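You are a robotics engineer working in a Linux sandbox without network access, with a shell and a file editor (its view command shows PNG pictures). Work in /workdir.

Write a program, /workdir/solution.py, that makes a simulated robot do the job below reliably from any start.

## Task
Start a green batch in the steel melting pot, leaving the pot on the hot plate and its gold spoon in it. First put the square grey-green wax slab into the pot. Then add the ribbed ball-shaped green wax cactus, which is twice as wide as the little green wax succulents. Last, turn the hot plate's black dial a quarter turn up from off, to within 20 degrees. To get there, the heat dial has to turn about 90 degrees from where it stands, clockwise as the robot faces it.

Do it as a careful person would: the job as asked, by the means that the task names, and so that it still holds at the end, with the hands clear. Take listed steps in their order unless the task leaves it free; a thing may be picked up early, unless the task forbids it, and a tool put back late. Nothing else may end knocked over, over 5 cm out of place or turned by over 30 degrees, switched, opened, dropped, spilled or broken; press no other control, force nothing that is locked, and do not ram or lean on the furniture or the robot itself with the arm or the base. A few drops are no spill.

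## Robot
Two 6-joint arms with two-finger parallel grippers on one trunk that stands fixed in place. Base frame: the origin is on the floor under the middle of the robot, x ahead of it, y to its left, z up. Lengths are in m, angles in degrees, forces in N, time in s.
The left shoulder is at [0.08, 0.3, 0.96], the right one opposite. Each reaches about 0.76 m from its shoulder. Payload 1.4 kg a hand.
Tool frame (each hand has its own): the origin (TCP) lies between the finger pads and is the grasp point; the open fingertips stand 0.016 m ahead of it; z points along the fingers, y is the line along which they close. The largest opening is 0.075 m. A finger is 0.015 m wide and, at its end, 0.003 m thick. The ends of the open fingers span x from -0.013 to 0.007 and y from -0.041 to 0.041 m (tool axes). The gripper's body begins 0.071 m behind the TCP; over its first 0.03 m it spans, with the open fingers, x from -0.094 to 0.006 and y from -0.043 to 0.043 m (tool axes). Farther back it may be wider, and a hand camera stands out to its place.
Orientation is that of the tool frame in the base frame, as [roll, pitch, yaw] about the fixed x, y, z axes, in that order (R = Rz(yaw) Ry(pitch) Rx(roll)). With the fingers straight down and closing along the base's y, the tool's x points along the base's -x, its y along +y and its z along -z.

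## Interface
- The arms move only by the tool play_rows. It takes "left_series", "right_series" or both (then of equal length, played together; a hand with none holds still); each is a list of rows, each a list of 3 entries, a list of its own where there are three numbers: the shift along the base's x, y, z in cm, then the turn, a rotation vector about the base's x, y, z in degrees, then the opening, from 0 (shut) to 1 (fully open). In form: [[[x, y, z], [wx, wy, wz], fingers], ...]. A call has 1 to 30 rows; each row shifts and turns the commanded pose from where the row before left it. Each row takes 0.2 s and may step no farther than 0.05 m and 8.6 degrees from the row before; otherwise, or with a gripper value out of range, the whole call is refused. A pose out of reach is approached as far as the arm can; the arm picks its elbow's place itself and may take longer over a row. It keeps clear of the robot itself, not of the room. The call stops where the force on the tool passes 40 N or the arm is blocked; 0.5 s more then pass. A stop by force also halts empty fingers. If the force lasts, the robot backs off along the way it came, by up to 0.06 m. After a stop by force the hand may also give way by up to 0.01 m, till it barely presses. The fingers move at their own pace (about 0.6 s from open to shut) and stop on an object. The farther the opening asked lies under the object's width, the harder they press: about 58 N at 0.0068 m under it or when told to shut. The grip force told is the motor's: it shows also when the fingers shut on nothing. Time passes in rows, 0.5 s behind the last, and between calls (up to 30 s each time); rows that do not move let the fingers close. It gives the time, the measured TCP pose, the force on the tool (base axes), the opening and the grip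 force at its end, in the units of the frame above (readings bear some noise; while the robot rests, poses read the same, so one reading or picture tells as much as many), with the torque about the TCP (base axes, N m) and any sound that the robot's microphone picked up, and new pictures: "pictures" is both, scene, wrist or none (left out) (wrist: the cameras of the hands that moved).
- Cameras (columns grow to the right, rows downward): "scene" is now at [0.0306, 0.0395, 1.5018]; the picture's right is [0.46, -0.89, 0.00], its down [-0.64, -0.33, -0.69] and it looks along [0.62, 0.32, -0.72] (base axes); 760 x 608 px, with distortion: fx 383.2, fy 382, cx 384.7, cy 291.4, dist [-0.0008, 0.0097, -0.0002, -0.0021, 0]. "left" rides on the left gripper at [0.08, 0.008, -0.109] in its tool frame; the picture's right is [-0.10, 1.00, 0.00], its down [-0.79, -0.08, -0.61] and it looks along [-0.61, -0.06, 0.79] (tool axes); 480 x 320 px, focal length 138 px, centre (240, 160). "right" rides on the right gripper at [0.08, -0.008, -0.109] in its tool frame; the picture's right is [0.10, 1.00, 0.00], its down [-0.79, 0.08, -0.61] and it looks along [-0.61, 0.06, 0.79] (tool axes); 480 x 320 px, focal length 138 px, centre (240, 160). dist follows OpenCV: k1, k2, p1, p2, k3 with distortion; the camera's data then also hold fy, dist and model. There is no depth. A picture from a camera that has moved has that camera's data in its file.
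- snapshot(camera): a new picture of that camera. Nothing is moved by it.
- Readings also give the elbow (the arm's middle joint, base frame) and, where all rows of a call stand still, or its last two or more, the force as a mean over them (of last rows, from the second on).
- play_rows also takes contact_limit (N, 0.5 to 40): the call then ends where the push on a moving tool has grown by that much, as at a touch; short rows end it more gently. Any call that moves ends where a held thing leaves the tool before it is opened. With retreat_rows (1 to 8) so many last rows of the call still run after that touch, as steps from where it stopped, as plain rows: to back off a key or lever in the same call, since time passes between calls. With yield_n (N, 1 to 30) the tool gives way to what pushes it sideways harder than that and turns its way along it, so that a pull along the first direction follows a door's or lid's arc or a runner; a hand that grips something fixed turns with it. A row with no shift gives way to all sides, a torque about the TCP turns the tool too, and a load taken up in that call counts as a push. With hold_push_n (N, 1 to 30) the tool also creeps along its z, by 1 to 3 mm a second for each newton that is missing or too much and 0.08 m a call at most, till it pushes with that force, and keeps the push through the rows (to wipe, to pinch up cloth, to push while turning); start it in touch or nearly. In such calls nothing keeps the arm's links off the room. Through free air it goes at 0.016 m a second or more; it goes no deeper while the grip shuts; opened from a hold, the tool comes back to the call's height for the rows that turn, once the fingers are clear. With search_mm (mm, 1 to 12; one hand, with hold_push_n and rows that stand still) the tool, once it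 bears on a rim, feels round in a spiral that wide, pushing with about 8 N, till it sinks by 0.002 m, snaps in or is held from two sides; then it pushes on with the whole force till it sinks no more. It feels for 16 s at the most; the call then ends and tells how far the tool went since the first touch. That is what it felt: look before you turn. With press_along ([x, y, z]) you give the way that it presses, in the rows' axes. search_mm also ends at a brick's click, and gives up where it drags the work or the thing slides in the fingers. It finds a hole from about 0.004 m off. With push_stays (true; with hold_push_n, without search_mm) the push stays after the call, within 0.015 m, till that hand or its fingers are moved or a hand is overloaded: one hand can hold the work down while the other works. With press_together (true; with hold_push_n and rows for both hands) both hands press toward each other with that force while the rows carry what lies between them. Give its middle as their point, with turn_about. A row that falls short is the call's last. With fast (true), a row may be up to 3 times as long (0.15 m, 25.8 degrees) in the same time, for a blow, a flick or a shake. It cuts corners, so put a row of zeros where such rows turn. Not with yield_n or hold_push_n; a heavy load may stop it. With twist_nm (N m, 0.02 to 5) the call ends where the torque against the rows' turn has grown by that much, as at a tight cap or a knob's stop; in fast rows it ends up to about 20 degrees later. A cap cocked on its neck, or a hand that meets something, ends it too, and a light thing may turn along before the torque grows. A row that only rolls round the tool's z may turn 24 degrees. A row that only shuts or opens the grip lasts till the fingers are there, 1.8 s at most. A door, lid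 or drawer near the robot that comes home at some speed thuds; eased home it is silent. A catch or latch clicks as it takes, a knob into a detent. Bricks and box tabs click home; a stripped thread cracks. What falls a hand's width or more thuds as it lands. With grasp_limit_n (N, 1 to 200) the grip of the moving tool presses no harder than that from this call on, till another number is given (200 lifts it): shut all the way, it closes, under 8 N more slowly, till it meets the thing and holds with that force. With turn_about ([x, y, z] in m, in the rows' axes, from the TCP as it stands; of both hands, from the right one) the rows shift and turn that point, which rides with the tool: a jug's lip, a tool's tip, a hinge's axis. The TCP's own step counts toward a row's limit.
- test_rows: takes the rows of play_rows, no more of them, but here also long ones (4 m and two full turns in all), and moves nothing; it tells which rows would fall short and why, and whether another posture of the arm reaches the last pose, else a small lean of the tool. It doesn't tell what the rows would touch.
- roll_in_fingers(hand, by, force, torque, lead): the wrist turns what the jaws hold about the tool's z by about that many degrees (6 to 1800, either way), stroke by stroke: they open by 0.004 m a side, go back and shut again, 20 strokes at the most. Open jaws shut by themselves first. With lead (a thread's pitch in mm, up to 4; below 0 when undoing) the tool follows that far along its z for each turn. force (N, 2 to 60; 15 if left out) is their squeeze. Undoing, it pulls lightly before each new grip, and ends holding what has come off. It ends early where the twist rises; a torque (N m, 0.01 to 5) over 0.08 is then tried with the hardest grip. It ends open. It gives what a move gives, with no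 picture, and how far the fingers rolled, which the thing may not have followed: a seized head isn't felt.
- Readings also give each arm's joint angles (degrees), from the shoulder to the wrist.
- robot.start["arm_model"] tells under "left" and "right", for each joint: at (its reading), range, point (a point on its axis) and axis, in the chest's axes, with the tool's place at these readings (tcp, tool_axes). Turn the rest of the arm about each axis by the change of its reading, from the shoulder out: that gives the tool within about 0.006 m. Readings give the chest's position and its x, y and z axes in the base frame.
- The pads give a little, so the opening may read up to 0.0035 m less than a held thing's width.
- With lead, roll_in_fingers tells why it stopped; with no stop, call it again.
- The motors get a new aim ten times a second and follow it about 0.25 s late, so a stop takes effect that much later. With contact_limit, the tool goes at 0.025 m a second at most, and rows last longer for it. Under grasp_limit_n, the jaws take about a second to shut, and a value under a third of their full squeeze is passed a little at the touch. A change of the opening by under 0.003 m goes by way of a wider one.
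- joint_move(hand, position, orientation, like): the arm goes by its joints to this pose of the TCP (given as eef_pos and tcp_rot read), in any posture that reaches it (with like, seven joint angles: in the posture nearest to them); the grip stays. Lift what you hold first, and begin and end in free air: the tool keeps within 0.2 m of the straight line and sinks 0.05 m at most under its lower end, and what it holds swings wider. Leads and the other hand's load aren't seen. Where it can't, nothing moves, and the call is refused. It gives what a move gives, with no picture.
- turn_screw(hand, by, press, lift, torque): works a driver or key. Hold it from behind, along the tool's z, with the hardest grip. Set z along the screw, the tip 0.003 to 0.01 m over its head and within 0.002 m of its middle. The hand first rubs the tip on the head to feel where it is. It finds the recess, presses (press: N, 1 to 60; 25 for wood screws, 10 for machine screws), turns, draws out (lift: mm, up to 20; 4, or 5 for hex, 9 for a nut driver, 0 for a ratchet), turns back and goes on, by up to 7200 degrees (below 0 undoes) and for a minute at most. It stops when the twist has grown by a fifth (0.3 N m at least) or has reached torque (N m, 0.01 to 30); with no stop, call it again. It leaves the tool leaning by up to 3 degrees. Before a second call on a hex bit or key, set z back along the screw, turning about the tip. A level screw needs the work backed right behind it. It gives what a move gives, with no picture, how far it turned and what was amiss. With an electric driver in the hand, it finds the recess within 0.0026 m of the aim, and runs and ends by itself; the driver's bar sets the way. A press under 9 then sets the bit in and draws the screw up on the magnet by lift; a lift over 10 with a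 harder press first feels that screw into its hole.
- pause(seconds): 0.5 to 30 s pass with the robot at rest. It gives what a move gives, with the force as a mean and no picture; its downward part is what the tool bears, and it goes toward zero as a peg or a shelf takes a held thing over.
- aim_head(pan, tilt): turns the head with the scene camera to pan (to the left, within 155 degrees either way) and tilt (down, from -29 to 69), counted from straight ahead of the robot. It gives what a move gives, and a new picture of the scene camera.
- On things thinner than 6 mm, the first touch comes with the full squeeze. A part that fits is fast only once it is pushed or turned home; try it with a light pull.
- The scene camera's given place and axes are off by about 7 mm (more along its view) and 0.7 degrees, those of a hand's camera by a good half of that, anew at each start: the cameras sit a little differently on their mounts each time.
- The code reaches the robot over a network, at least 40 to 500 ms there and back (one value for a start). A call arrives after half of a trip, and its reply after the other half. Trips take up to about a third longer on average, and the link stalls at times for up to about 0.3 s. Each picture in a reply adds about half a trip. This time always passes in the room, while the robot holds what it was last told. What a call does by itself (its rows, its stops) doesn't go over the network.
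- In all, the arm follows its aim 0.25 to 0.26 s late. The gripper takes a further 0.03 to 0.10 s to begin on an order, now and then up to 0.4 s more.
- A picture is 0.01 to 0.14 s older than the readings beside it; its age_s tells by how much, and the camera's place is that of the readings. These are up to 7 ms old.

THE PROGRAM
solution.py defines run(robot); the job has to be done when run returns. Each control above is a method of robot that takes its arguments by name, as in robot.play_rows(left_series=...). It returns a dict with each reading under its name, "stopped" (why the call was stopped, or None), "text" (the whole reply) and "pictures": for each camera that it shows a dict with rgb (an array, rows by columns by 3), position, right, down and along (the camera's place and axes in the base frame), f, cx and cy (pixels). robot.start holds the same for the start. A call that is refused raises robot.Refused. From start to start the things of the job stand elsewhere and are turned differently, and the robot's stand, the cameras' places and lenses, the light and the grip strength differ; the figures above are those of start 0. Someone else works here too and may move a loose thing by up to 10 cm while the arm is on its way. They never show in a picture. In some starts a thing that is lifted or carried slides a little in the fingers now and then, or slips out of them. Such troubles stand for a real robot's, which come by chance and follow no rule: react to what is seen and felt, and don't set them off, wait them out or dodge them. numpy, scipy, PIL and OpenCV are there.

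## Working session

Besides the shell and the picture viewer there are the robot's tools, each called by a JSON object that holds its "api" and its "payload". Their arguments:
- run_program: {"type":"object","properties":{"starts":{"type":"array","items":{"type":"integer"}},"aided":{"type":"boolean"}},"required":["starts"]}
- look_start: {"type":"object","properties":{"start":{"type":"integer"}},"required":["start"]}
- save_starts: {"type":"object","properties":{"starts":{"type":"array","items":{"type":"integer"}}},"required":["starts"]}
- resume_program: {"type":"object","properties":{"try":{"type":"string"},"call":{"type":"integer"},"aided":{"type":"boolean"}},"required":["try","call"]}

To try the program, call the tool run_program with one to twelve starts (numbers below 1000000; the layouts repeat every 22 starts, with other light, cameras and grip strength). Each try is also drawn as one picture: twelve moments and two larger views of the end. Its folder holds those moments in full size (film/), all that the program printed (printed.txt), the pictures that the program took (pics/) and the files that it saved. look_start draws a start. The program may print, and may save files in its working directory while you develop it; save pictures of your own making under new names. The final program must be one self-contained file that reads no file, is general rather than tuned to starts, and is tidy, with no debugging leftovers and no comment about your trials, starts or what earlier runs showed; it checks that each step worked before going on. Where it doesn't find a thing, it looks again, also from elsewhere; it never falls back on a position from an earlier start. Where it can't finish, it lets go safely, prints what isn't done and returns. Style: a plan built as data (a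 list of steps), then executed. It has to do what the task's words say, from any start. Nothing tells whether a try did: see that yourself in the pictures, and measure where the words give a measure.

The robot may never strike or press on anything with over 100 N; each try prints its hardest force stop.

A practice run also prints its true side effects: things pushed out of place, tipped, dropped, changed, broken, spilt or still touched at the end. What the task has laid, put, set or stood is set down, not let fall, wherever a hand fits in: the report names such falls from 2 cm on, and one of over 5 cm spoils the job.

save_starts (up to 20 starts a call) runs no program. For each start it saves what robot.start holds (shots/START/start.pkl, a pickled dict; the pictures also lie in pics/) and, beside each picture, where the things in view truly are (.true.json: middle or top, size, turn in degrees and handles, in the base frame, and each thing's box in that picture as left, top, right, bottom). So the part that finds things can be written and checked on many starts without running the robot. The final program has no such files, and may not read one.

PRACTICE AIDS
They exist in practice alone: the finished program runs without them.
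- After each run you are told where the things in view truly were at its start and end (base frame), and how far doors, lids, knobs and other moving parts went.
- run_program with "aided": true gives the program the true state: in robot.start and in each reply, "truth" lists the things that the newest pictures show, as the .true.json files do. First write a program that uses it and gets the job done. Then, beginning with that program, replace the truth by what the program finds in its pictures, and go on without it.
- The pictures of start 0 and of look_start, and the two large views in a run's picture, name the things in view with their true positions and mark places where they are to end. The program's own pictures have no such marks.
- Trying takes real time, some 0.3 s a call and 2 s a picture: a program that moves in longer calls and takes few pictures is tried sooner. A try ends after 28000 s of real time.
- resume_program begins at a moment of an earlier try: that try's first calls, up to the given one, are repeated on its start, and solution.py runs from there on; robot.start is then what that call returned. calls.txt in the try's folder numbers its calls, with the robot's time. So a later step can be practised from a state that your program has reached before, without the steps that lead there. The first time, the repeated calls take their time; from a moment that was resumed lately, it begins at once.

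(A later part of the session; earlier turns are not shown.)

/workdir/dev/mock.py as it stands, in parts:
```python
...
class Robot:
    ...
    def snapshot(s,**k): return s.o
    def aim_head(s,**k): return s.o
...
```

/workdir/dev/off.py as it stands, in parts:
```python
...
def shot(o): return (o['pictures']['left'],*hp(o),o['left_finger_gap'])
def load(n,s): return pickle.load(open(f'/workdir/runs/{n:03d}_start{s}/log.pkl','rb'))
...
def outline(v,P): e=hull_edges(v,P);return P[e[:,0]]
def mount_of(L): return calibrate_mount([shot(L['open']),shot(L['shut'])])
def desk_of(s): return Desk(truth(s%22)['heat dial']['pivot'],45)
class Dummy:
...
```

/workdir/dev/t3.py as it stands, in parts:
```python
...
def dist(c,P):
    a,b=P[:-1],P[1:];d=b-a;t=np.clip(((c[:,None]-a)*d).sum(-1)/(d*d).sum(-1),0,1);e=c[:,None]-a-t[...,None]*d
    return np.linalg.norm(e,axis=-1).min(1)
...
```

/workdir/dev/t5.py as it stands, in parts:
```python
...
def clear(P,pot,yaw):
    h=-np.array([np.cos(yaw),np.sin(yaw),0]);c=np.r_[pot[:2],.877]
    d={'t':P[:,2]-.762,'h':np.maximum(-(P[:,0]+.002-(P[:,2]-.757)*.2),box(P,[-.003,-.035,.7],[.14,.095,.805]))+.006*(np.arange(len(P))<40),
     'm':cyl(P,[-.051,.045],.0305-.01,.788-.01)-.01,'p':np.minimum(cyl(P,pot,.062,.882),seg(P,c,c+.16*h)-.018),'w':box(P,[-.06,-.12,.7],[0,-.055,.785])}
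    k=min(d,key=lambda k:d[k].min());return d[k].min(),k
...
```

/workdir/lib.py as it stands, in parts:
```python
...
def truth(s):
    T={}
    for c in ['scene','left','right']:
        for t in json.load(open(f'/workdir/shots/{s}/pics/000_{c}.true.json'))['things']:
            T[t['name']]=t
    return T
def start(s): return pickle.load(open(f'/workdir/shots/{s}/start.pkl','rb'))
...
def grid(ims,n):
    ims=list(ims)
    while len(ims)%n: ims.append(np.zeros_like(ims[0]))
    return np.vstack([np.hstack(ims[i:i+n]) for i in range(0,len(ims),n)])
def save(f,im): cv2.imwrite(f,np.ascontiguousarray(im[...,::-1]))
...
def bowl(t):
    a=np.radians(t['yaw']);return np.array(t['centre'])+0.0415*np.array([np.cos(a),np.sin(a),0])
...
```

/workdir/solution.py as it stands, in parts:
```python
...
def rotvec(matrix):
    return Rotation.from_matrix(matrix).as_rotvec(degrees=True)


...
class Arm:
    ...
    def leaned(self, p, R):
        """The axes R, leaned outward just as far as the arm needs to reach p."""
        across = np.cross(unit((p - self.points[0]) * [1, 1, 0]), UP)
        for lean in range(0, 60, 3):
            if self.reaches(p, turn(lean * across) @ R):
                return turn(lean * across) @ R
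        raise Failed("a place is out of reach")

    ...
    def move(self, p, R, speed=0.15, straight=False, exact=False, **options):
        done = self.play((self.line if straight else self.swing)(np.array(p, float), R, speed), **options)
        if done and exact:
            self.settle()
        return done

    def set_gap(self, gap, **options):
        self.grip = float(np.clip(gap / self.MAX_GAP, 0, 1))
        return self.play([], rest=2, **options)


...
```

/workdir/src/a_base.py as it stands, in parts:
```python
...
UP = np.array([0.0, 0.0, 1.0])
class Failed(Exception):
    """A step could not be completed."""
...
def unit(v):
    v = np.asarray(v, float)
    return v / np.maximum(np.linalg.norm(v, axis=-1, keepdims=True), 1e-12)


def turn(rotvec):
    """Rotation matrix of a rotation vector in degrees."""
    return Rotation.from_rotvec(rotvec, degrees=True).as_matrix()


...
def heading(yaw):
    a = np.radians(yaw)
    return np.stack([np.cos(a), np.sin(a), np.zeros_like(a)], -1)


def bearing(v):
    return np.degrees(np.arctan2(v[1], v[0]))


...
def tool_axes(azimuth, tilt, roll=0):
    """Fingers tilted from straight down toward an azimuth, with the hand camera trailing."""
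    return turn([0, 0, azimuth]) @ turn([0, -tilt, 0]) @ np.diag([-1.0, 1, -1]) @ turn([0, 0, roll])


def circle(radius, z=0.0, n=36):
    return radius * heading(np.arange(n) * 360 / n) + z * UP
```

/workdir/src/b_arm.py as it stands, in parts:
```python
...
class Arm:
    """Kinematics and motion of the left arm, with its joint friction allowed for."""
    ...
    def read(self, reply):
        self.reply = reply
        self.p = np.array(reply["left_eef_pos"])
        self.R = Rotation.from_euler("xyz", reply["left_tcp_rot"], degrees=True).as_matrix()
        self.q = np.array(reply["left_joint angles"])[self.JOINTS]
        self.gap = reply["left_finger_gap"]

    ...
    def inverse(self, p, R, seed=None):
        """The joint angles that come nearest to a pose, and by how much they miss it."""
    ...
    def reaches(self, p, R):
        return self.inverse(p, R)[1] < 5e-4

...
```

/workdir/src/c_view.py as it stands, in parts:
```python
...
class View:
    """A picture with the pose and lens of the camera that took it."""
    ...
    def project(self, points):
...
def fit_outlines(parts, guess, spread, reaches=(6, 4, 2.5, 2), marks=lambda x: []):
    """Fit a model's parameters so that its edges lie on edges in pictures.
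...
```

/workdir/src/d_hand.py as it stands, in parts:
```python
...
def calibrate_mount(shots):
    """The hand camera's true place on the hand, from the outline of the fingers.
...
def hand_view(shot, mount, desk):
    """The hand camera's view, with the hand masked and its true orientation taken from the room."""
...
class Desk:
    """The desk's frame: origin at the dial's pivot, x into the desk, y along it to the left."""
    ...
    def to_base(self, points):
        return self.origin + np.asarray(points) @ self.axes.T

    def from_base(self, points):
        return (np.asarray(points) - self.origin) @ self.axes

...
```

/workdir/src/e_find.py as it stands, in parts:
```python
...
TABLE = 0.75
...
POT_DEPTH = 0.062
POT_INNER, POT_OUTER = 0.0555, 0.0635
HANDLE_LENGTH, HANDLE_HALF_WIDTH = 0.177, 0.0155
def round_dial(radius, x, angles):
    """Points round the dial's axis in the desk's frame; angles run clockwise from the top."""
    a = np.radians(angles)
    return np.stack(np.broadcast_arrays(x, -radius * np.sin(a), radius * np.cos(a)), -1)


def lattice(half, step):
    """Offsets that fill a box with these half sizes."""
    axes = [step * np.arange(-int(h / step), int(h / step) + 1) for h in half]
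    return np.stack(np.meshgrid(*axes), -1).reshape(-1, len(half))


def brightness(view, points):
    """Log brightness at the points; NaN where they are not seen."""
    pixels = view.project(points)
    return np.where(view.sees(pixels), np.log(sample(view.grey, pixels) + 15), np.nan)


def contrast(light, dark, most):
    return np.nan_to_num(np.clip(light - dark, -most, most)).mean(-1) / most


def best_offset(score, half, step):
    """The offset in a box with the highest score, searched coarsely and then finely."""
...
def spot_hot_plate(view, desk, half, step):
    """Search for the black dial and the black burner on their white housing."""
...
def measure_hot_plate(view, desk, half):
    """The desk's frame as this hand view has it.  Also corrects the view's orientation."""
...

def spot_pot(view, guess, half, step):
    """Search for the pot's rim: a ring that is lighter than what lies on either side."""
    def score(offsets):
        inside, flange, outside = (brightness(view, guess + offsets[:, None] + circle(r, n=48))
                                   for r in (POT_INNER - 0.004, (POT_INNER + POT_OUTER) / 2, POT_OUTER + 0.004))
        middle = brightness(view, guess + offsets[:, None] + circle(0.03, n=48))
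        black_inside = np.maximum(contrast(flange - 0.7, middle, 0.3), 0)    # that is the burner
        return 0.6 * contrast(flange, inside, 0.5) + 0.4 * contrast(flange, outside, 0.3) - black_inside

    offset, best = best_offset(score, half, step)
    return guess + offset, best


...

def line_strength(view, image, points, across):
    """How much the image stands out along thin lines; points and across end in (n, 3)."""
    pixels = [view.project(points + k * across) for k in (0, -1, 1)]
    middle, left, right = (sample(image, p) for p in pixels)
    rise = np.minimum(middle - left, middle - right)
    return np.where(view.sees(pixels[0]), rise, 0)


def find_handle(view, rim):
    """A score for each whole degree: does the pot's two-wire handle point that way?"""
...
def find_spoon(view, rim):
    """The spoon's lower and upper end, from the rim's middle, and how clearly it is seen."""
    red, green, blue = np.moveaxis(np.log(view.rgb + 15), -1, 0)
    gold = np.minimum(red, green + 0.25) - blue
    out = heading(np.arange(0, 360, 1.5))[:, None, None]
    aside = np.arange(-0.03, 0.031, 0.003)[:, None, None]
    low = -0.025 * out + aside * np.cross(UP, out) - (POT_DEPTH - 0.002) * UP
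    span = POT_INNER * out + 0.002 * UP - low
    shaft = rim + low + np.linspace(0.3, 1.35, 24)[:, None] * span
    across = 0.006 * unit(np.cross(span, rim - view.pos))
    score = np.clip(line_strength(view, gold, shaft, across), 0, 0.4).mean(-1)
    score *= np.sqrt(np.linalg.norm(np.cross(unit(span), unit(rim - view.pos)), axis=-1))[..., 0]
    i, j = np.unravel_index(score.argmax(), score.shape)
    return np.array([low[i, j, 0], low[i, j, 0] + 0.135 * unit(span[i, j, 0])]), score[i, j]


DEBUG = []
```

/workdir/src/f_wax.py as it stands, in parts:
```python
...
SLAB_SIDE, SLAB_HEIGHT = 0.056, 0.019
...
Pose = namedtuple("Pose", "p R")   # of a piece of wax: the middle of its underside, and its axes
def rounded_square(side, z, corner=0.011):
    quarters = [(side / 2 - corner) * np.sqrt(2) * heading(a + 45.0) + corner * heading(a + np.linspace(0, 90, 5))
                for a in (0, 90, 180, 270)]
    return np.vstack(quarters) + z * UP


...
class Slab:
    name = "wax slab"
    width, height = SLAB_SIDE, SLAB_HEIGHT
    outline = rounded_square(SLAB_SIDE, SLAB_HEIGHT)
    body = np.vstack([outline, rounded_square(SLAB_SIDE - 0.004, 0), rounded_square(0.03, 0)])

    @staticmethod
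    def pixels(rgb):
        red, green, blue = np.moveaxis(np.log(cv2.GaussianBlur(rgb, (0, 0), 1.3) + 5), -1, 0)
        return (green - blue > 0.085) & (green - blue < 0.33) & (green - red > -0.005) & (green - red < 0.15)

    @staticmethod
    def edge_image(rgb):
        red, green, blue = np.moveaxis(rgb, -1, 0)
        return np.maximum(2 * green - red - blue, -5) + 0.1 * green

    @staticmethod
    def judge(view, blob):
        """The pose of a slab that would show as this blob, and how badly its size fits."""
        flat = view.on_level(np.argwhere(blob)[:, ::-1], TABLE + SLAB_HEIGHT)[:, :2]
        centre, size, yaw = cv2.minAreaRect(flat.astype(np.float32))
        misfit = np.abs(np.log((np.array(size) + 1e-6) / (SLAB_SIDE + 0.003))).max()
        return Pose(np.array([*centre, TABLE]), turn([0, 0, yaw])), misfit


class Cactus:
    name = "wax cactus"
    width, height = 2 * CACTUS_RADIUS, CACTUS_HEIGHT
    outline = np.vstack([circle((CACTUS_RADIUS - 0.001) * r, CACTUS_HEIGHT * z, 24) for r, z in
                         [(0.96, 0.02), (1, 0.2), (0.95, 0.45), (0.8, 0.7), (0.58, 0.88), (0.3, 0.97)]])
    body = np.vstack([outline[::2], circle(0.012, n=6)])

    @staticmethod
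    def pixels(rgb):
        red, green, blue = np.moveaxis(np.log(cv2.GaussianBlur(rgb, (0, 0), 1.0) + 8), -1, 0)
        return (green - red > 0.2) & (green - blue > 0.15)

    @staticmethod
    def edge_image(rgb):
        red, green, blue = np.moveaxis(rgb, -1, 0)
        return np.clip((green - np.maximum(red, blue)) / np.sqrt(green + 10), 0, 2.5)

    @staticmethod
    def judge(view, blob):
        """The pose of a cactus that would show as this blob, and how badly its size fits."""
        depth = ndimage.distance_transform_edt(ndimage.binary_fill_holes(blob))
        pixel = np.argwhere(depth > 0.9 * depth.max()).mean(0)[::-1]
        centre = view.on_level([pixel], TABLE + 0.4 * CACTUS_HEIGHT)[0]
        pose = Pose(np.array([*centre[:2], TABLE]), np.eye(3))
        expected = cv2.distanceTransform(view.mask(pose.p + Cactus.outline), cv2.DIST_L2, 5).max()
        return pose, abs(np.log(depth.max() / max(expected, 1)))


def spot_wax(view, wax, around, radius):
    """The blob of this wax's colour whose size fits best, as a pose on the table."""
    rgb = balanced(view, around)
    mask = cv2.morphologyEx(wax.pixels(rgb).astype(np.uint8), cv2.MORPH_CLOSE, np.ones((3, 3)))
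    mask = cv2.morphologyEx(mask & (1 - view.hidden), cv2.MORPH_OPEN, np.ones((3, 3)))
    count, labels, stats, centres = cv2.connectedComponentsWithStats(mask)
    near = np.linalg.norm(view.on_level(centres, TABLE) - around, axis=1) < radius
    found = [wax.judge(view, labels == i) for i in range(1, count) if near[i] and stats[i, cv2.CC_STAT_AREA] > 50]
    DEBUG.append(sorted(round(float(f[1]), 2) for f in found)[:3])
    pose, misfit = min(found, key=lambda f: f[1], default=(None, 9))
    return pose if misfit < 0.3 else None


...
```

View /tmp/a.png

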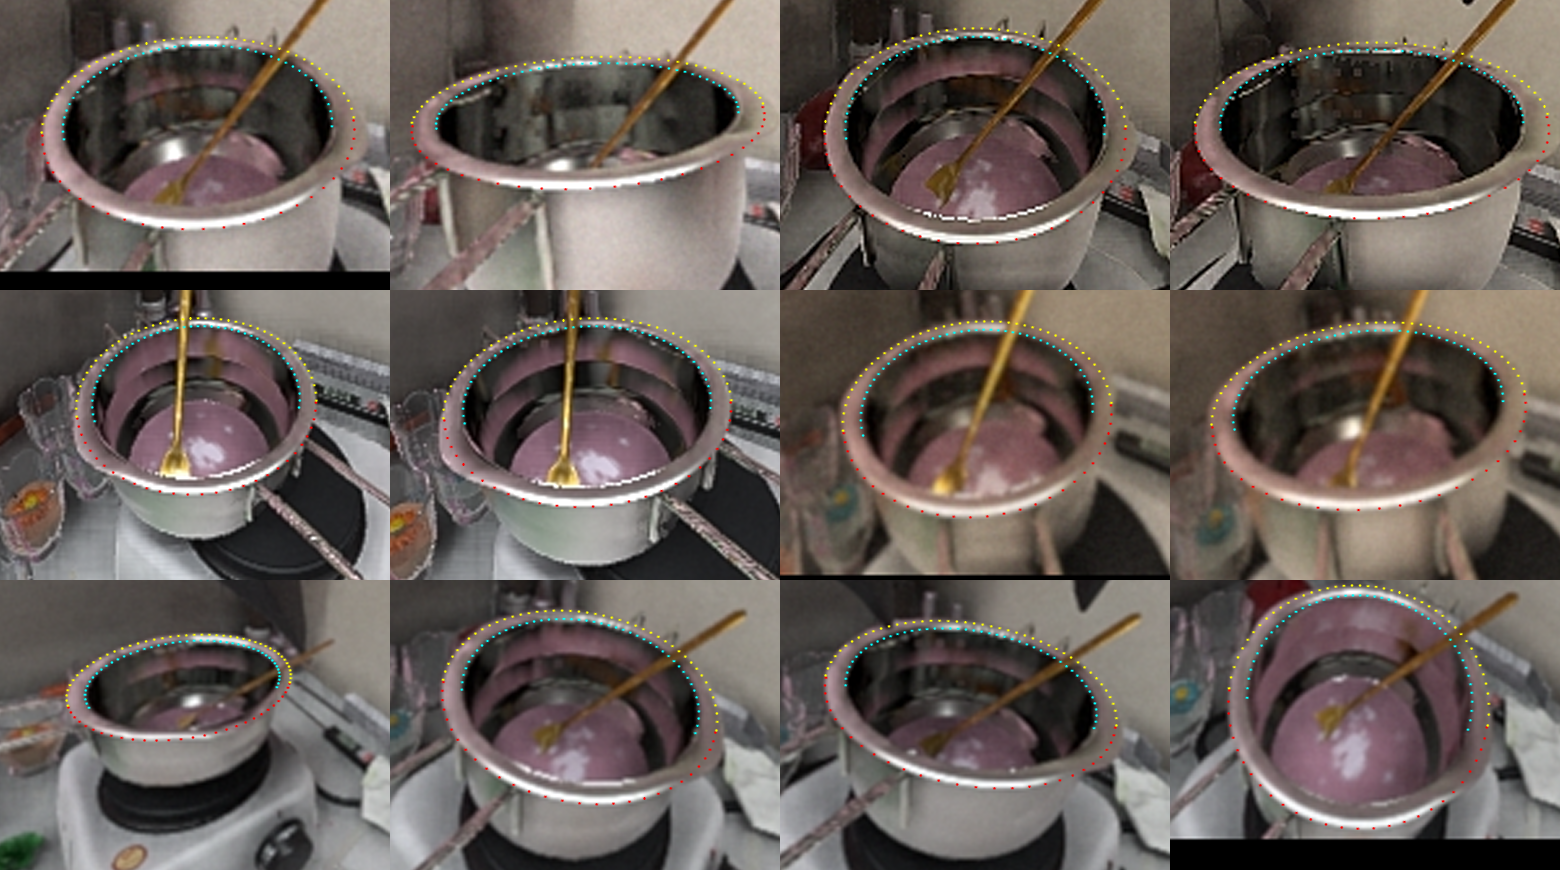

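```bash
cd /workdir; python - <<'E'
s=open('/workdir/src/e_find.py').read()
a=s.index('def spot_pot');b=s.index('def line_strength')
s=s[:a]+'''def rim_directions(view, rim):
    """Directions from the pot's middle: all round, and those in which the inner wall is seen."""
    far = bearing(rim - view.pos)
    return heading(far + np.arange(-180, 181, 7.5)), heading(far + np.arange(-112.5, 113, 7.5))


def spot_pot(view, guess, half, step):
    """Search for the pot's rim: a ring that is lighter than what lies on either side."""
    around, wall = rim_directions(view, guess)

    def score(offsets):
        def ring(directions, radius, z):
            return brightness(view, guess + offsets[:, None] + radius * directions + z * UP)

        inner = contrast(ring(wall, POT_INNER + 0.003, -0.001), ring(wall, POT_INNER - 0.003, -0.005), 0.5)
        flange = ring(around, POT_OUTER - 0.002, 0)
        outer = contrast(flange, ring(around, POT_OUTER + 0.004, -0.001), 0.3)
        black_inside = np.maximum(contrast(flange - 0.7, ring(around, 0.03, 0), 0.3), 0)   # as the burner is
        return 0.6 * inner + 0.4 * outer - (black_inside if view.dist.any() else 0)

    offset, best = best_offset(score, half, step)
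    DEBUG.append(round(float(best), 2))
    return guess + offset if best > 0.25 else None


def measure_pot(view, guess, half):
    """The middle of the pot's rim as this hand view has it."""
    centre = spot_pot(view, guess, half, 0.003)
    if centre is None:
        return None
    around, wall = rim_directions(view, centre)

    def arc(points):
        chain = np.c_[np.arange(len(points) - 1), np.arange(1, len(points))]
        return view, view.grey, lambda x: centre + x[:3] + points @ turn([x[3], x[4], 0]).T, chain

    fit = fit_outlines([arc(POT_INNER * wall - 0.002 * UP), arc(POT_OUTER * around[::-1] - 0.001 * UP)],
                       np.zeros(5), [0.004] * 3 + [0.4] * 2, (3, 2, 2))
    DEBUG.append((round(fit.agreement, 2), (fit.x[:3] * 1000).round(1).tolist()))
    return centre + fit.x[:3] if fit.agreement > 0.35 else None


'''+s[b:]
s=s.replace("POT_INNER, POT_OUTER = 0.0555, 0.0635","POT_INNER, POT_OUTER = 0.0555, 0.063")
s=s.replace("low = -0.025 * out","low = -0.02 * out")
open('/workdir/src/e_find.py','w').write(s)
s=open('/workdir/src/f_wax.py').read()
s=s.replace("body = np.vstack([outline, rounded_square(SLAB_SIDE - 0.004, 0), rounded_square(0.03, 0)])","body = np.vstack([outline, lattice((0.025, 0.025, 0), 0.008)])")
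s=s.replace("body = np.vstack([outline[::2], circle(0.012, n=6)])","body = np.vstack([outline[::2], lattice((0.017, 0.017, 0), 0.008)])")
s=s.replace("misfit < 0.3","misfit < 0.26")
open('/workdir/src/f_wax.py','w').write(s)
E
cat > src/g_release.py <<'E'
# ---------------------------------------------------------------- where to let go in the pot

SHELF_FRONT, SHELF_LOW, SHELF_HIGH = 0.18, TABLE + 0.215, TABLE + 0.24

Pot = namedtuple("Pot", "rim handle spoon")   # the rim's middle, the handle's yaw, the spoon's ends


def hand_points(gap):
    """Points on the fingers, the gripper's body and its camera, in the tool frame."""
    points = []
    for z in np.arange(TIP, -0.066, -0.006):
        thick = np.interp(z, [-0.0476, -0.01, TIP], [0.0225, 0.006, 0.0025])
        back = np.interp(z, [-0.053, -0.045, -0.03, TIP], [-0.094, -0.068, -0.0476, -0.006])
        points += [[x, side * (gap / 2 + t), z] for x in (back, UNDERSIDE) for t in (0, thick) for side in (1, -1)]
    points += [[x, y, z] for x in (0.008, -0.094) for y in np.linspace(-0.045, 0.045, 5) for z in (-0.064, -0.09)]
    points += [[x, 0.008, -0.122] for x in np.arange(-0.01, 0.08, 0.012)]
    points += [[x, y, z] for x, z in [(0.075, -0.122), (0.09, -0.108), (0.108, -0.126), (0.092, -0.141)]
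               for y in (-0.007, 0.023)]
    return np.array(points)


def floor_under(points, pot, side_gap, top_gap, floor):
    """How low points may be lowered over the pot; all heights count from its rim."""
    flat = points[..., :2]
    wall = POT_INNER - 0.002 - side_gap
    bottom = floor + top_gap
    height = np.interp(np.linalg.norm(flat, axis=-1),
                       [wall - 0.012, wall - 0.001, wall, POT_INNER, POT_OUTER + 0.012, POT_OUTER + 0.013],
                       [bottom, max(bottom, 0.015 - POT_DEPTH), -0.002, top_gap + 0.002, top_gap + 0.002, -0.06])
    along, aside = flat @ heading(pot.handle)[:2], flat @ heading(pot.handle + 90)[:2]
    over_handle = (along > POT_OUTER) & (along < HANDLE_LENGTH + 0.015) & (np.abs(aside) < HANDLE_HALF_WIDTH + 0.018)
    height = np.where(over_handle, np.maximum(height, 0.01), height)
    low, span = pot.spoon[0], pot.spoon[1] - pot.spoon[0]
    share = np.clip((flat - low[:2]) @ span[:2] / (span[:2] @ span[:2]), 0, 1)
    over_spoon = np.linalg.norm(flat - low[:2] - share[..., None] * span[:2], axis=-1) < max(side_gap, 0.0045)
    return np.where(over_spoon, np.maximum(height, low[2] + share * span[2] + 0.002), height)


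def plan_release(arm, desk, pot, wax, held, error, floor):
    """The reachable tool pose that holds the wax lowest in the pot and touches nothing.

    held is the wax's pose in the tool frame; error turns read tool axes into true ones."""
    hand = hand_points(wax.width + 0.002)
    body = held.p + wax.body @ held.R.T
    middle = held.p + held.R[:, 2] * wax.height / 2
    radial = bearing(pot.rim - arm.points[0])
    places = lattice((0.024, 0.024, 0), 0.004)
    options = []
    for swing, tilt, roll in lattice((3, 5, 2), 1) * [10, 4, 12] + [0, 44, 0]:
        R = tool_axes(radial + swing, tilt, roll)
        tcp = places - R @ middle * [1, 1, 0]
        for points, gaps in ((hand, (0.006, 0.006, -POT_DEPTH)), (body, (0.004, 0.002, floor))):
            cloud = tcp[:, None] + points @ R.T
            lift = (floor_under(cloud, pot, *gaps) - cloud[..., 2]).max(1)
            tcp[:, 2] += lift if points is hand else np.maximum(lift, 0)
        cloud = pot.rim + tcp[:, None] + hand @ R.T
        under_shelf = ((desk.from_base(cloud)[..., 0] > SHELF_FRONT - 0.012) & (cloud[..., 2] > SHELF_LOW - 0.09)).any(1)
        cost = tcp[:, 2] + (R @ middle)[2] + 0.15 * np.linalg.norm(places, axis=1) + under_shelf
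        best = cost.argmin()
        options.append((cost[best] + 6e-5 * (abs(swing) + abs(roll)), tcp[best], R, (swing, tilt, roll)))
    for cost, tcp, R, info in sorted(options, key=lambda option: option[0]):
        if cost < 0 and all(arm.reaches(pot.rim + tcp + h * UP, error.T @ R) for h in (0, 0.025)):
            DEBUG.append(info)
            return tcp, R
    raise Failed("no way into the pot")


E
cat > /tmp/v.py <<'E'
exec(open('dev/off.py').read())
import time
for s in (0,3,4,14,16,17,19):
    T=truth(s);t=T['steel melting pot'];b=bowl(t);b[2]=.88;arm=Arm(Dummy(start(s)));d=desk_of(s)
    o=heading(t['yaw']-42);low=-.02*o-.06*UP;sp=np.array([low,low+.135*unit(POT_INNER*o+.002*UP-low)]);pot=Pot(b,t['yaw']+180,sp)
    for wax,tg,off in ((Slab,0,0),(Slab,0,.012),(Slab,25,0),(Slab,45,0),(Cactus,25,0)):
        R=tool_axes(0,tg);tip=np.array([off,0,.004]);p=tip-TIP*R[:,2];held=Pose(-R.T@p,R.T);DEBUG.clear();t0=time.time()
        tcp,Rr=plan_release(arm,d,pot,wax,held,np.eye(3),-POT_DEPTH if wax is Slab else -.035)
        B=tcp+(held.p+wax.body@held.R.T)@Rr.T;c=tcp+Rr@(held.p+held.R[:,2]*wax.height/2)
        print(s,wax.name,tg,off,DEBUG[0],'centre',((c+[0,0,POT_DEPTH])*1e3).round(),'low',round((B[:,2].min()+POT_DEPTH)*1e3),'elbow',arm.inverse(b+tcp,Rr)[0][2].round(),f'{time.time()-t0:.1f}s')
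E
python /tmp/v.py
```

```text
0 wax slab 0 0 (np.int64(-10), np.int64(60), np.int64(0)) centre [ 4.  0. 55.] low 30 elbow 39.0 5.0s
0 wax slab 0 0.012 (np.int64(0), np.int64(64), np.int64(0)) centre [16. -4. 43.] low 17 elbow 37.0 3.9s
0 wax slab 25 0 (np.int64(0), np.int64(60), np.int64(0)) centre [ 8.  0. 57.] low 35 elbow 40.0 4.5s
0 wax slab 45 0 (np.int64(0), np.int64(60), np.int64(0)) centre [ 8.  0. 57.] low 42 elbow 42.0 4.2s
0 wax cactus 25 0 (np.int64(0), np.int64(60), np.int64(0)) centre [12.  0. 57.] low 32 elbow 33.0 4.5s
3 wax slab 0 0 (np.int64(0), np.int64(52), np.int64(0)) centre [ 0.  0. 51.] low 26 elbow 45.0 3.1s
3 wax slab 0 0.012 (np.int64(10), np.int64(56), np.int64(0)) centre [16.  0. 37.] low 12 elbow 36.0 2.5s
3 wax slab 25 0 (np.int64(0), np.int64(52), np.int64(0)) centre [ 4.  0. 51.] low 32 elbow 43.0 3.2s
3 wax slab 45 0 (np.int64(0), np.int64(52), np.int64(0)) centre [ 4.  0. 53.] low 41 elbow 44.0 3.3s
3 wax cactus 25 0 (np.int64(10), np.int64(56), np.int64(0)) centre [20.  0. 53.] low 29 elbow 38.0 3.8s
4 wax slab 0 0 (np.int64(0), np.int64(48), np.int64(0)) centre [ 0.  0. 47.] low 23 elbow 37.0 3.1s
4 wax slab 0 0.012 (np.int64(20), np.int64(56), np.int64(0)) centre [12.  0. 39.] low 14 elbow 39.0 2.6s
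4 wax slab 25 0 (np.int64(0), np.int64(48), np.int64(0)) centre [ 4.  0. 49.] low 31 elbow 35.0 3.1s
4 wax slab 45 0 (np.int64(0), np.int64(52), np.int64(0)) centre [ 8.  0. 51.] low 39 elbow 47.0 3.7s
4 wax cactus 25 0 (np.int64(0), np.int64(48), np.int64(0)) centre [ 0.  0. 52.] low 31 elbow 37.0 3.5s
14 wax slab 0 0 (np.int64(20), np.int64(36), np.int64(0)) centre [ 0.  0. 38.] low 17 elbow 49.0 2.3s
14 wax slab 0 0.012 (np.int64(10), np.int64(40), np.int64(0)) centre [-4.  0. 31.] low 8 elbow 60.0 2.5s
14 wax slab 25 0 (np.int64(0), np.int64(36), np.int64(0)) centre [-4.  0. 44.] low 30 elbow 57.0 2.2s
14 wax slab 45 0 (np.int64(0), np.int64(32), np.int64(0)) centre [-8.  0. 46.] low 31 elbow 49.0 2.3s
14 wax cactus 25 0 (np.int64(0), np.int64(32), np.int64(0)) centre [-8.  0. 46.] low 29 elbow 48.0 2.6s
16 wax slab 0 0 (np.int64(-10), np.int64(36), np.int64(0)) centre [ 0.  0. 38.] low 17 elbow 38.0 2.3s
16 wax slab 0 0.012 (np.int64(-10), np.int64(36), np.int64(0)) centre [-8.  0. 32.] low 10 elbow 36.0 2.3s
16 wax slab 25 0 (np.int64(-20), np.int64(36), np.int64(0)) centre [-4.  0. 45.] low 31 elbow 37.0 2.3s
16 wax slab 45 0 (np.int64(20), np.int64(40), np.int64(0)) centre [ 8.  8. 46.] low 35 elbow 44.0 2.4s
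16 wax cactus 25 0 (np.int64(-20), np.int64(36), np.int64(0)) centre [-4.  0. 47.] low 29 elbow 37.0 2.7s
17 wax slab 0 0 (np.int64(20), np.int64(48), np.int64(0)) centre [ 0.  0. 47.] low 23 elbow 47.0 3.0s
17 wax slab 0 0.012 (np.int64(-20), np.int64(48), np.int64(0)) centre [ 0.  4. 38.] low 14 elbow 41.0 2.9s
17 wax slab 25 0 (np.int64(0), np.int64(44), np.int64(0)) centre [ 0.  0. 51.] low 34 elbow 43.0 3.3s
17 wax slab 45 0 (np.int64(20), np.int64(44), np.int64(0)) centre [ 0.  0. 51.] low 41 elbow 35.0 3.2s
17 wax cactus 25 0 (np.int64(-10), np.int64(44), np.int64(12)) centre [ 4.  8. 50.] low 30 elbow 38.0 3.1s
19 wax slab 0 0 (np.int64(-20), np.int64(48), np.int64(0)) centre [ 0.  0. 47.] low 23 elbow 49.0 2.9s
19 wax slab 0 0.012 (np.int64(-10), np.int64(52), np.int64(0)) centre [16.  0. 35.] low 10 elbow 50.0 2.2s
19 wax slab 25 0 (np.int64(-10), np.int64(44), np.int64(0)) centre [ 0.  0. 49.] low 32 elbow 44.0 2.8s
19 wax slab 45 0 (np.int64(10), np.int64(44), np.int64(0)) centre [12.  8. 46.] low 36 elbow 35.0 2.9s
19 wax cactus 25 0 (np.int64(10), np.int64(44), np.int64(0)) centre [ 8.  4. 50.] low 29 elbow 36.0 3.0s
```

```bash
cd /workdir; cat >> dev/off.py <<'E'
def unwrap_img(v,dd,r=.0155,a0=-170,a1=60,k=3):
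    a=np.arange(a0,a1,1/k);x=np.arange(.004,-.019,-.00027/k*1.5);P=dd.to_base(round_dial(r,x[:,None],a[None]))
    uv=v.project(P).astype(np.float32);im=(cv2.remap(v.rgb,uv[...,0],uv[...,1],cv2.INTER_CUBIC)*1.8).clip(0,255).astype(np.uint8)
    for t in range(-150,a1,50): im[:8,int((t-a0)*k)]=(255,0,0)
    for t in (0,-.005,-.01,-.015): im[np.abs(x-t).argmin(),:10]=(255,0,0)
    return im
E
cat > /tmp/v.py <<'E'
exec(open('dev/off.py').read())
ims=[];VV=[]
for s in (0,4,14,17):
    L=load(9,s);m=mount_of(L)
    for k in ('dial0','dial1'): VV.append((s,k,L[k],m))
L=load(5,1);m=calibrate_mount([shot(start(1))])
for k in (6,7): VV.append((1,k,L[k],m))
for s,k,o,m in VV:
    d=desk_of(s);v=hand_view(shot(o),m,d);dd=measure_hot_plate(v,d,.028)
    im=unwrap_img(v,dd);cv2.putText(im,f'{s} {k} {dd.from_base(v.pos).round(3)}',(14,160),0,.45,(255,255,0));ims.append(im)
save('/tmp/a.png',grid(ims,2))
E
python /tmp/v.py
```

```text
(no output)
```

View /tmp/a.png

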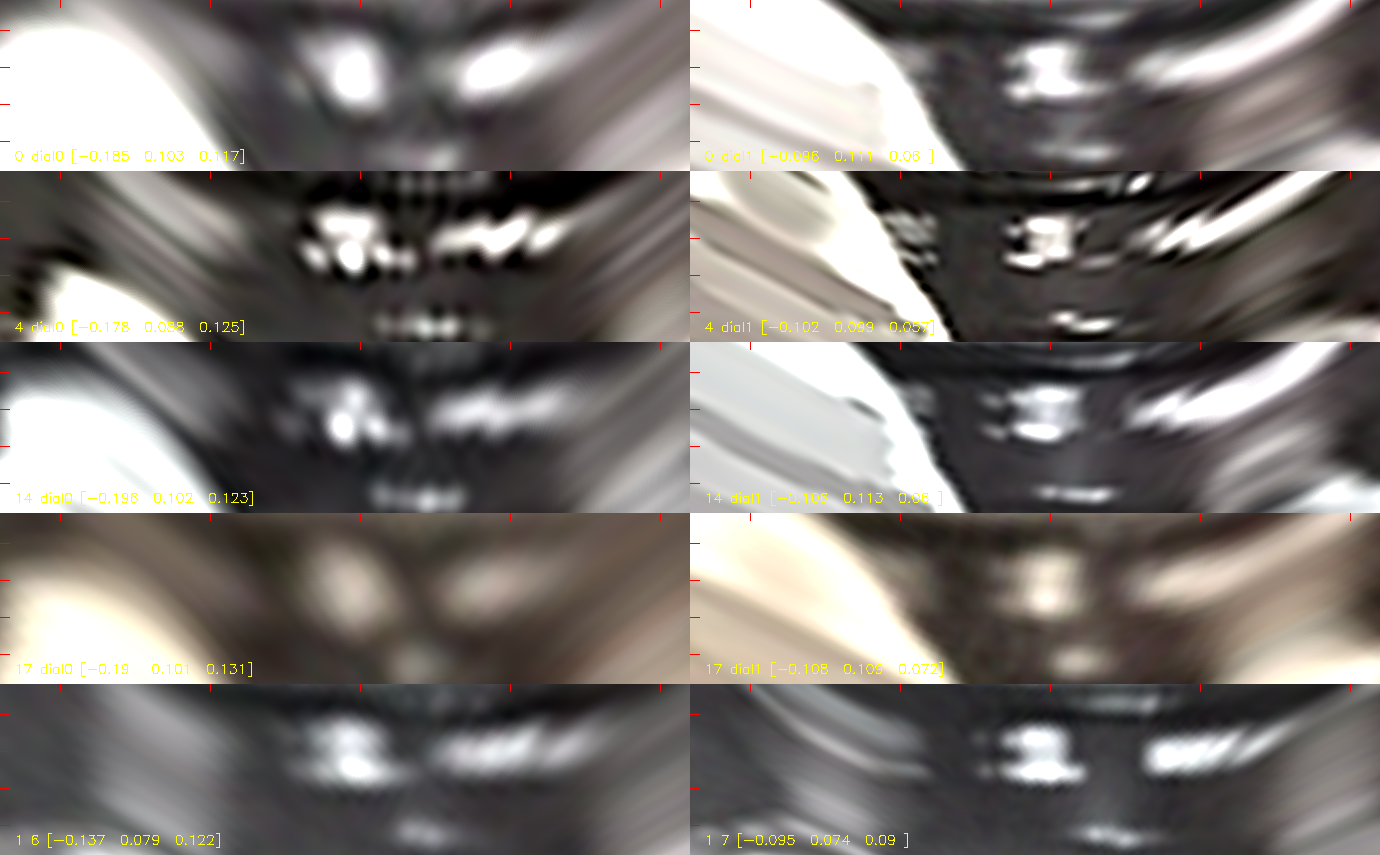

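```bash
cd /workdir; cat > src/h_job.py <<'E'
# ---------------------------------------------------------------- the job

PARK = np.array([0.24, 0.52, 1.13])     # out of the head camera's way, fingers against the wall
TRAVEL = TABLE + 0.2                    # TCP height that clears everything on the desk


class Job:
    def __init__(self, robot):
        self.robot, self.arm = robot, Arm(robot)
        self.mount = self.desk = self.pot = None
        self.places = {}
        self.error = np.eye(3)          # from the hand's read axes to its true ones, as last seen

    def shot(self):
        arm = self.arm
        picture = self.robot.snapshot(camera="left")["pictures"]["left"]
        LOG.append((self.tag, dict(arm.reply, pictures={"left": picture})))
        return picture, arm.p, arm.R, arm.gap

    def look(self):
        view = hand_view(self.shot(), self.mount, self.desk)
        self.error = view.error
        return view

    def go(self, p, R, **options):
        """Bring the hand to p with the true axes R, or as near to those axes as it reaches."""
        if not self.arm.move(p, self.arm.leaned(p, self.error.T @ R), **options):
            raise Failed("the arm was stopped: %s" % self.arm.reply["stopped"])

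    def radial(self, p):
        return bearing(p - self.arm.points[0])

    def park(self):
        arm = self.arm
        self.go(np.r_[arm.p[:2] - 0.03 * heading(self.radial(arm.p))[:2], max(arm.p[2], TRAVEL + 0.02)],
                tool_axes(self.radial(arm.p), 25))
        self.go(PARK, tool_axes(50, 65), speed=0.2)

    def calibrate(self):
        self.park()
        shots = []
        for gap in (0, Arm.MAX_GAP):
            self.arm.set_gap(gap)
            shots.append(self.shot())
        self.mount = calibrate_mount(shots)

    def survey(self):
        reply = self.robot.aim_head(pan=5, tilt=52)
        LOG.append(("scene", reply))
        view = View(reply["pictures"]["scene"])
        self.desk = spot_hot_plate(view, Desk([0.55, 0.2, TABLE + DIAL_HEIGHT], 45), (0.35, 0.4, 0), 0.006)
        rim = spot_pot(view, np.r_[self.desk.to_base(BURNER)[:2], POT_RIM], (0.07, 0.07, 0), 0.003)
        self.handle_scores = find_handle(view, rim)
        self.pot = Pot(rim, self.handle_scores.argmax(), find_spoon(view, rim)[0])
        for wax in (Slab, Cactus):
            self.places[wax] = spot_wax(view, wax, np.array([0.45, 0.25, TABLE]), 0.5)


LOG = []
E
cat > dev/x2.py <<'E'
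import pickle
def roll_axes(A,al,ga):
    n=np.array([0,-np.sin(np.radians(al)),np.cos(np.radians(al))]);t=np.cross([1,0,0],n)
    z=np.cos(np.radians(ga))*t+np.sin(np.radians(ga))*np.array([1,0,0])
    return A@np.stack([-n,np.cross(z,-n),z],1),A@n,A@t
def run(robot):
  J=Job(robot);J.tag='cal';arm=J.arm
  try:
    J.calibrate();J.survey();arm.grip=0
    J.go(np.array([.37,.3,.99]),tool_axes(0,30))
    J.tag='dial0';J.go(J.desk.to_base([-.09,.02,.14]),tool_axes(15,45))
    def see(h):
        v=J.look();d=measure_hot_plate(v,J.desk,h);J.error=v.error
        print(J.tag,((d.origin-J.desk.origin)*1e3).round(1),rotvec(v.error).round(1),end=' ');J.desk=d
        o=robot.snapshot(camera='left');print([t['now'] for t in o['truth'] if t['name']=='heat dial'],arm.reply['left_ft_force'])
    see(.04)
    R,n,t=roll_axes(J.desk.axes,40,32)
    def at(lift,L,x=-.0055): return J.desk.to_base([x,0,0])+(DIAL_RADIUS+lift)*n+L*t-R@[UNDERSIDE,0,TIP]
    J.tag='dial1';J.go(at(.03,.003,-.03)+.025*UP,R);see(.016)
    J.tag='dial2';J.go(at(.012,.003)+.012*UP,R,straight=True,speed=.05,exact=True);see(.008)
    for pen in (.002,.004,.006):
        J.go(at(.005,.003),R,straight=True,speed=.05,exact=True)
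        J.go(at(-pen,.003),R,straight=True,speed=.02);e0=arm.p-at(0,.003);f0=np.array(arm.reply['left_ft_force'])
        J.go(at(-pen,.012),R,straight=True,speed=.012);e1=arm.p-at(0,.003);f1=np.array(arm.reply['left_ft_force'])
        B=np.array([J.desk.axes[:,0],n,t]);print(pen,(B@e0*1e3).round(1),(B@f0).round(1),(B@e1*1e3).round(1),(B@f1).round(1))
        J.tag='end';J.shot()
        J.go(at(.01,.012),R,straight=True,speed=.03,rest=0)
        J.tag='up';J.go(at(.012,.003)+.012*UP,R,straight=True,speed=.05,exact=True);see(.008)
    J.go(at(.03,.003,-.03)+.025*UP,R);J.tag='dial1';see(.01)
    J.go(J.desk.to_base([-.09,.02,.14]),tool_axes(15,45))
  finally: pickle.dump(LOG,open('log.pkl','wb'))
E
cat src/[a-y]_*.py dev/x2.py > solution.py; python -c "import solution"
```

```text
(no output)
```

{"api": "run_program", "payload": {"starts": [1], "aided": true}}

```text
start 1: the program crashed; ended at 68 s after 49 calls; force stops 0; side effects: none; picture: runs/010_start1/film.png
truly, at the start (base frame, m): grey-green wax slab middle [0.403, 0.12, 0.759], turned -45.0 degrees; steel melting pot middle [0.62, 0.248, 0.849], turned -43.0 degrees; green wax cactus middle [0.405, 0.483, 0.764], turned -37.0 degrees; heat dial middle [0.61, 0.138, 0.778], turned to 0.0 degrees (shut 0.0, open 252.0); lime wax heart middle [0.466, 0.419, 0.81], turned -156.0 degrees; flat daisy mould middle [0.484, 0.256, 0.755], turned -32.0 degrees; lime wax heart middle [0.479, 0.415, 0.803], turned 122.0 degrees; rose-shaped wax succulent middle [0.473, 0.378, 0.759], turned -45.0 degrees; pointed wax succulent middle [0.495, 0.356, 0.758], turned -45.0 degrees; lime wax heart middle [0.478, 0.435, 0.808], turned 72.0 degrees; tulip glass of lime hearts middle [0.478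, 0.423, 0.777], turned 6.0 degrees; pink heart mould middle [0.336, 0.419, 0.756], turned -42.0 degrees; plump-leaved wax succulent middle [0.526, 0.346, 0.757], turned -45.0 degrees; ochre wax heart middle [0.437, 0.435, 0.754], turned 155.0 degrees; tulip glass of sage hearts middle [0.521, 0.397, 0.777], turned -11.0 degrees; bead-leaved wax succulent middle [0.55, 0.33, 0.757], turned -45.0 degrees
truly, at the end (base frame, m): grey-green wax slab middle [0.403, 0.12, 0.759], turned -45.0 degrees; steel melting pot middle [0.62, 0.248, 0.849], turned -43.0 degrees; heat dial middle [0.609, 0.138, 0.778], turned to 17.4 degrees (shut 0.0, open 252.0); steel cup hook middle [0.613, 0.094, 0.752], turned -45.0 degrees; steel wick bar middle [0.639, 0.098, 0.751], turned -33.0 degrees; hot plate cord middle [0.666, 0.078, 0.773]; long gold spoon middle [0.665, 0.187, 0.863], turned -87.0 degrees; cactus mould middle [0.549, 0.141, 0.769], turned -45.0 degrees; electric hot plate middle [0.65, 0.221, 0.783], turned -45.0 degrees; stained crumpled tissue middle [0.685, 0.062, 0.762], its own corners [[0.641, 0.047, 0.759], [0.709, 0.029, 0.754], [0.729, 0.075, 0.761], [0.664, 0.078, 0.755]], 84% lying open; small flower mould middle [0.508, 0.178, 0.756], turned -20.0 degrees; probe thermometer middle [0.784, 0.158, 0.756], turned 49.0 degrees; rose oil bottle cap middle [0.69, 0.0, 0.812], turned -115.0 degrees; rose oil bottle middle [0.69, 0.0, 0.775], turned -115.0 degrees; white thermometer carton middle [0.769, 0.075, 0.761], turned -45.0 degrees; pointed wax succulent middle [0.572, 0.302, 0.758], turned -45.0 degrees
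truly, parts that move: heat dial turns from 0 (shut) to 252 (open) degrees: 0 at the start, 0 to 17.4 on the way, 17.4 at the end; red power switch turns from -11 (shut) to 11 (open) degrees: 11 at the start, 11 to 11 on the way, 11 at the end
dial0 [ 2.8  3.1 -4.4] [-1.7 -0.5  1.1] [0.0] [-7.4, 5.5, -1.1]
dial1 [22.4  5.5 -5.1] [-0.7 -0.8  0.2] [0.0] [3.6, -2.8, 1.3]
dial2 [-20.1  -6.4   4.9] [-1.1 -1.7  0.1] [0.0] [-0.3, -0.1, 2.7]
0.002 [ 0.8  1.4 -0.2] [1.  2.5 3.6] [-0.8  2.4  7.5] [-2.3 -1.3 -5.4]
up [-0.2  6.4 -1.4] [-2.5 -1.5  1.3] [9.1] [0.0, -0.3, -1.7]
0.004 [ 0.3  4.9 -0.3] [-0.4  3.3 -0.4] [0.4 5.5 6.3] [-1.  -1.3 -4.8]
Traceback (most recent call last):
  File "solution.py", line 873, in run
    J.tag='up';J.go(at(.012,.003)+.012*UP,R,straight=True,speed=.05,exact=True);see(.008)
                                                                                ~~~^^^^^^
  File "solution.py", line 859, in see
    print(J.tag,((d.origin-J.desk.origin)*1e3).round(1),rotvec(v.error).round(1),end=' ');J.desk=d
                  ^^^^^^^^
AttributeError: 'NoneType' object has no attribute 'origin'
```

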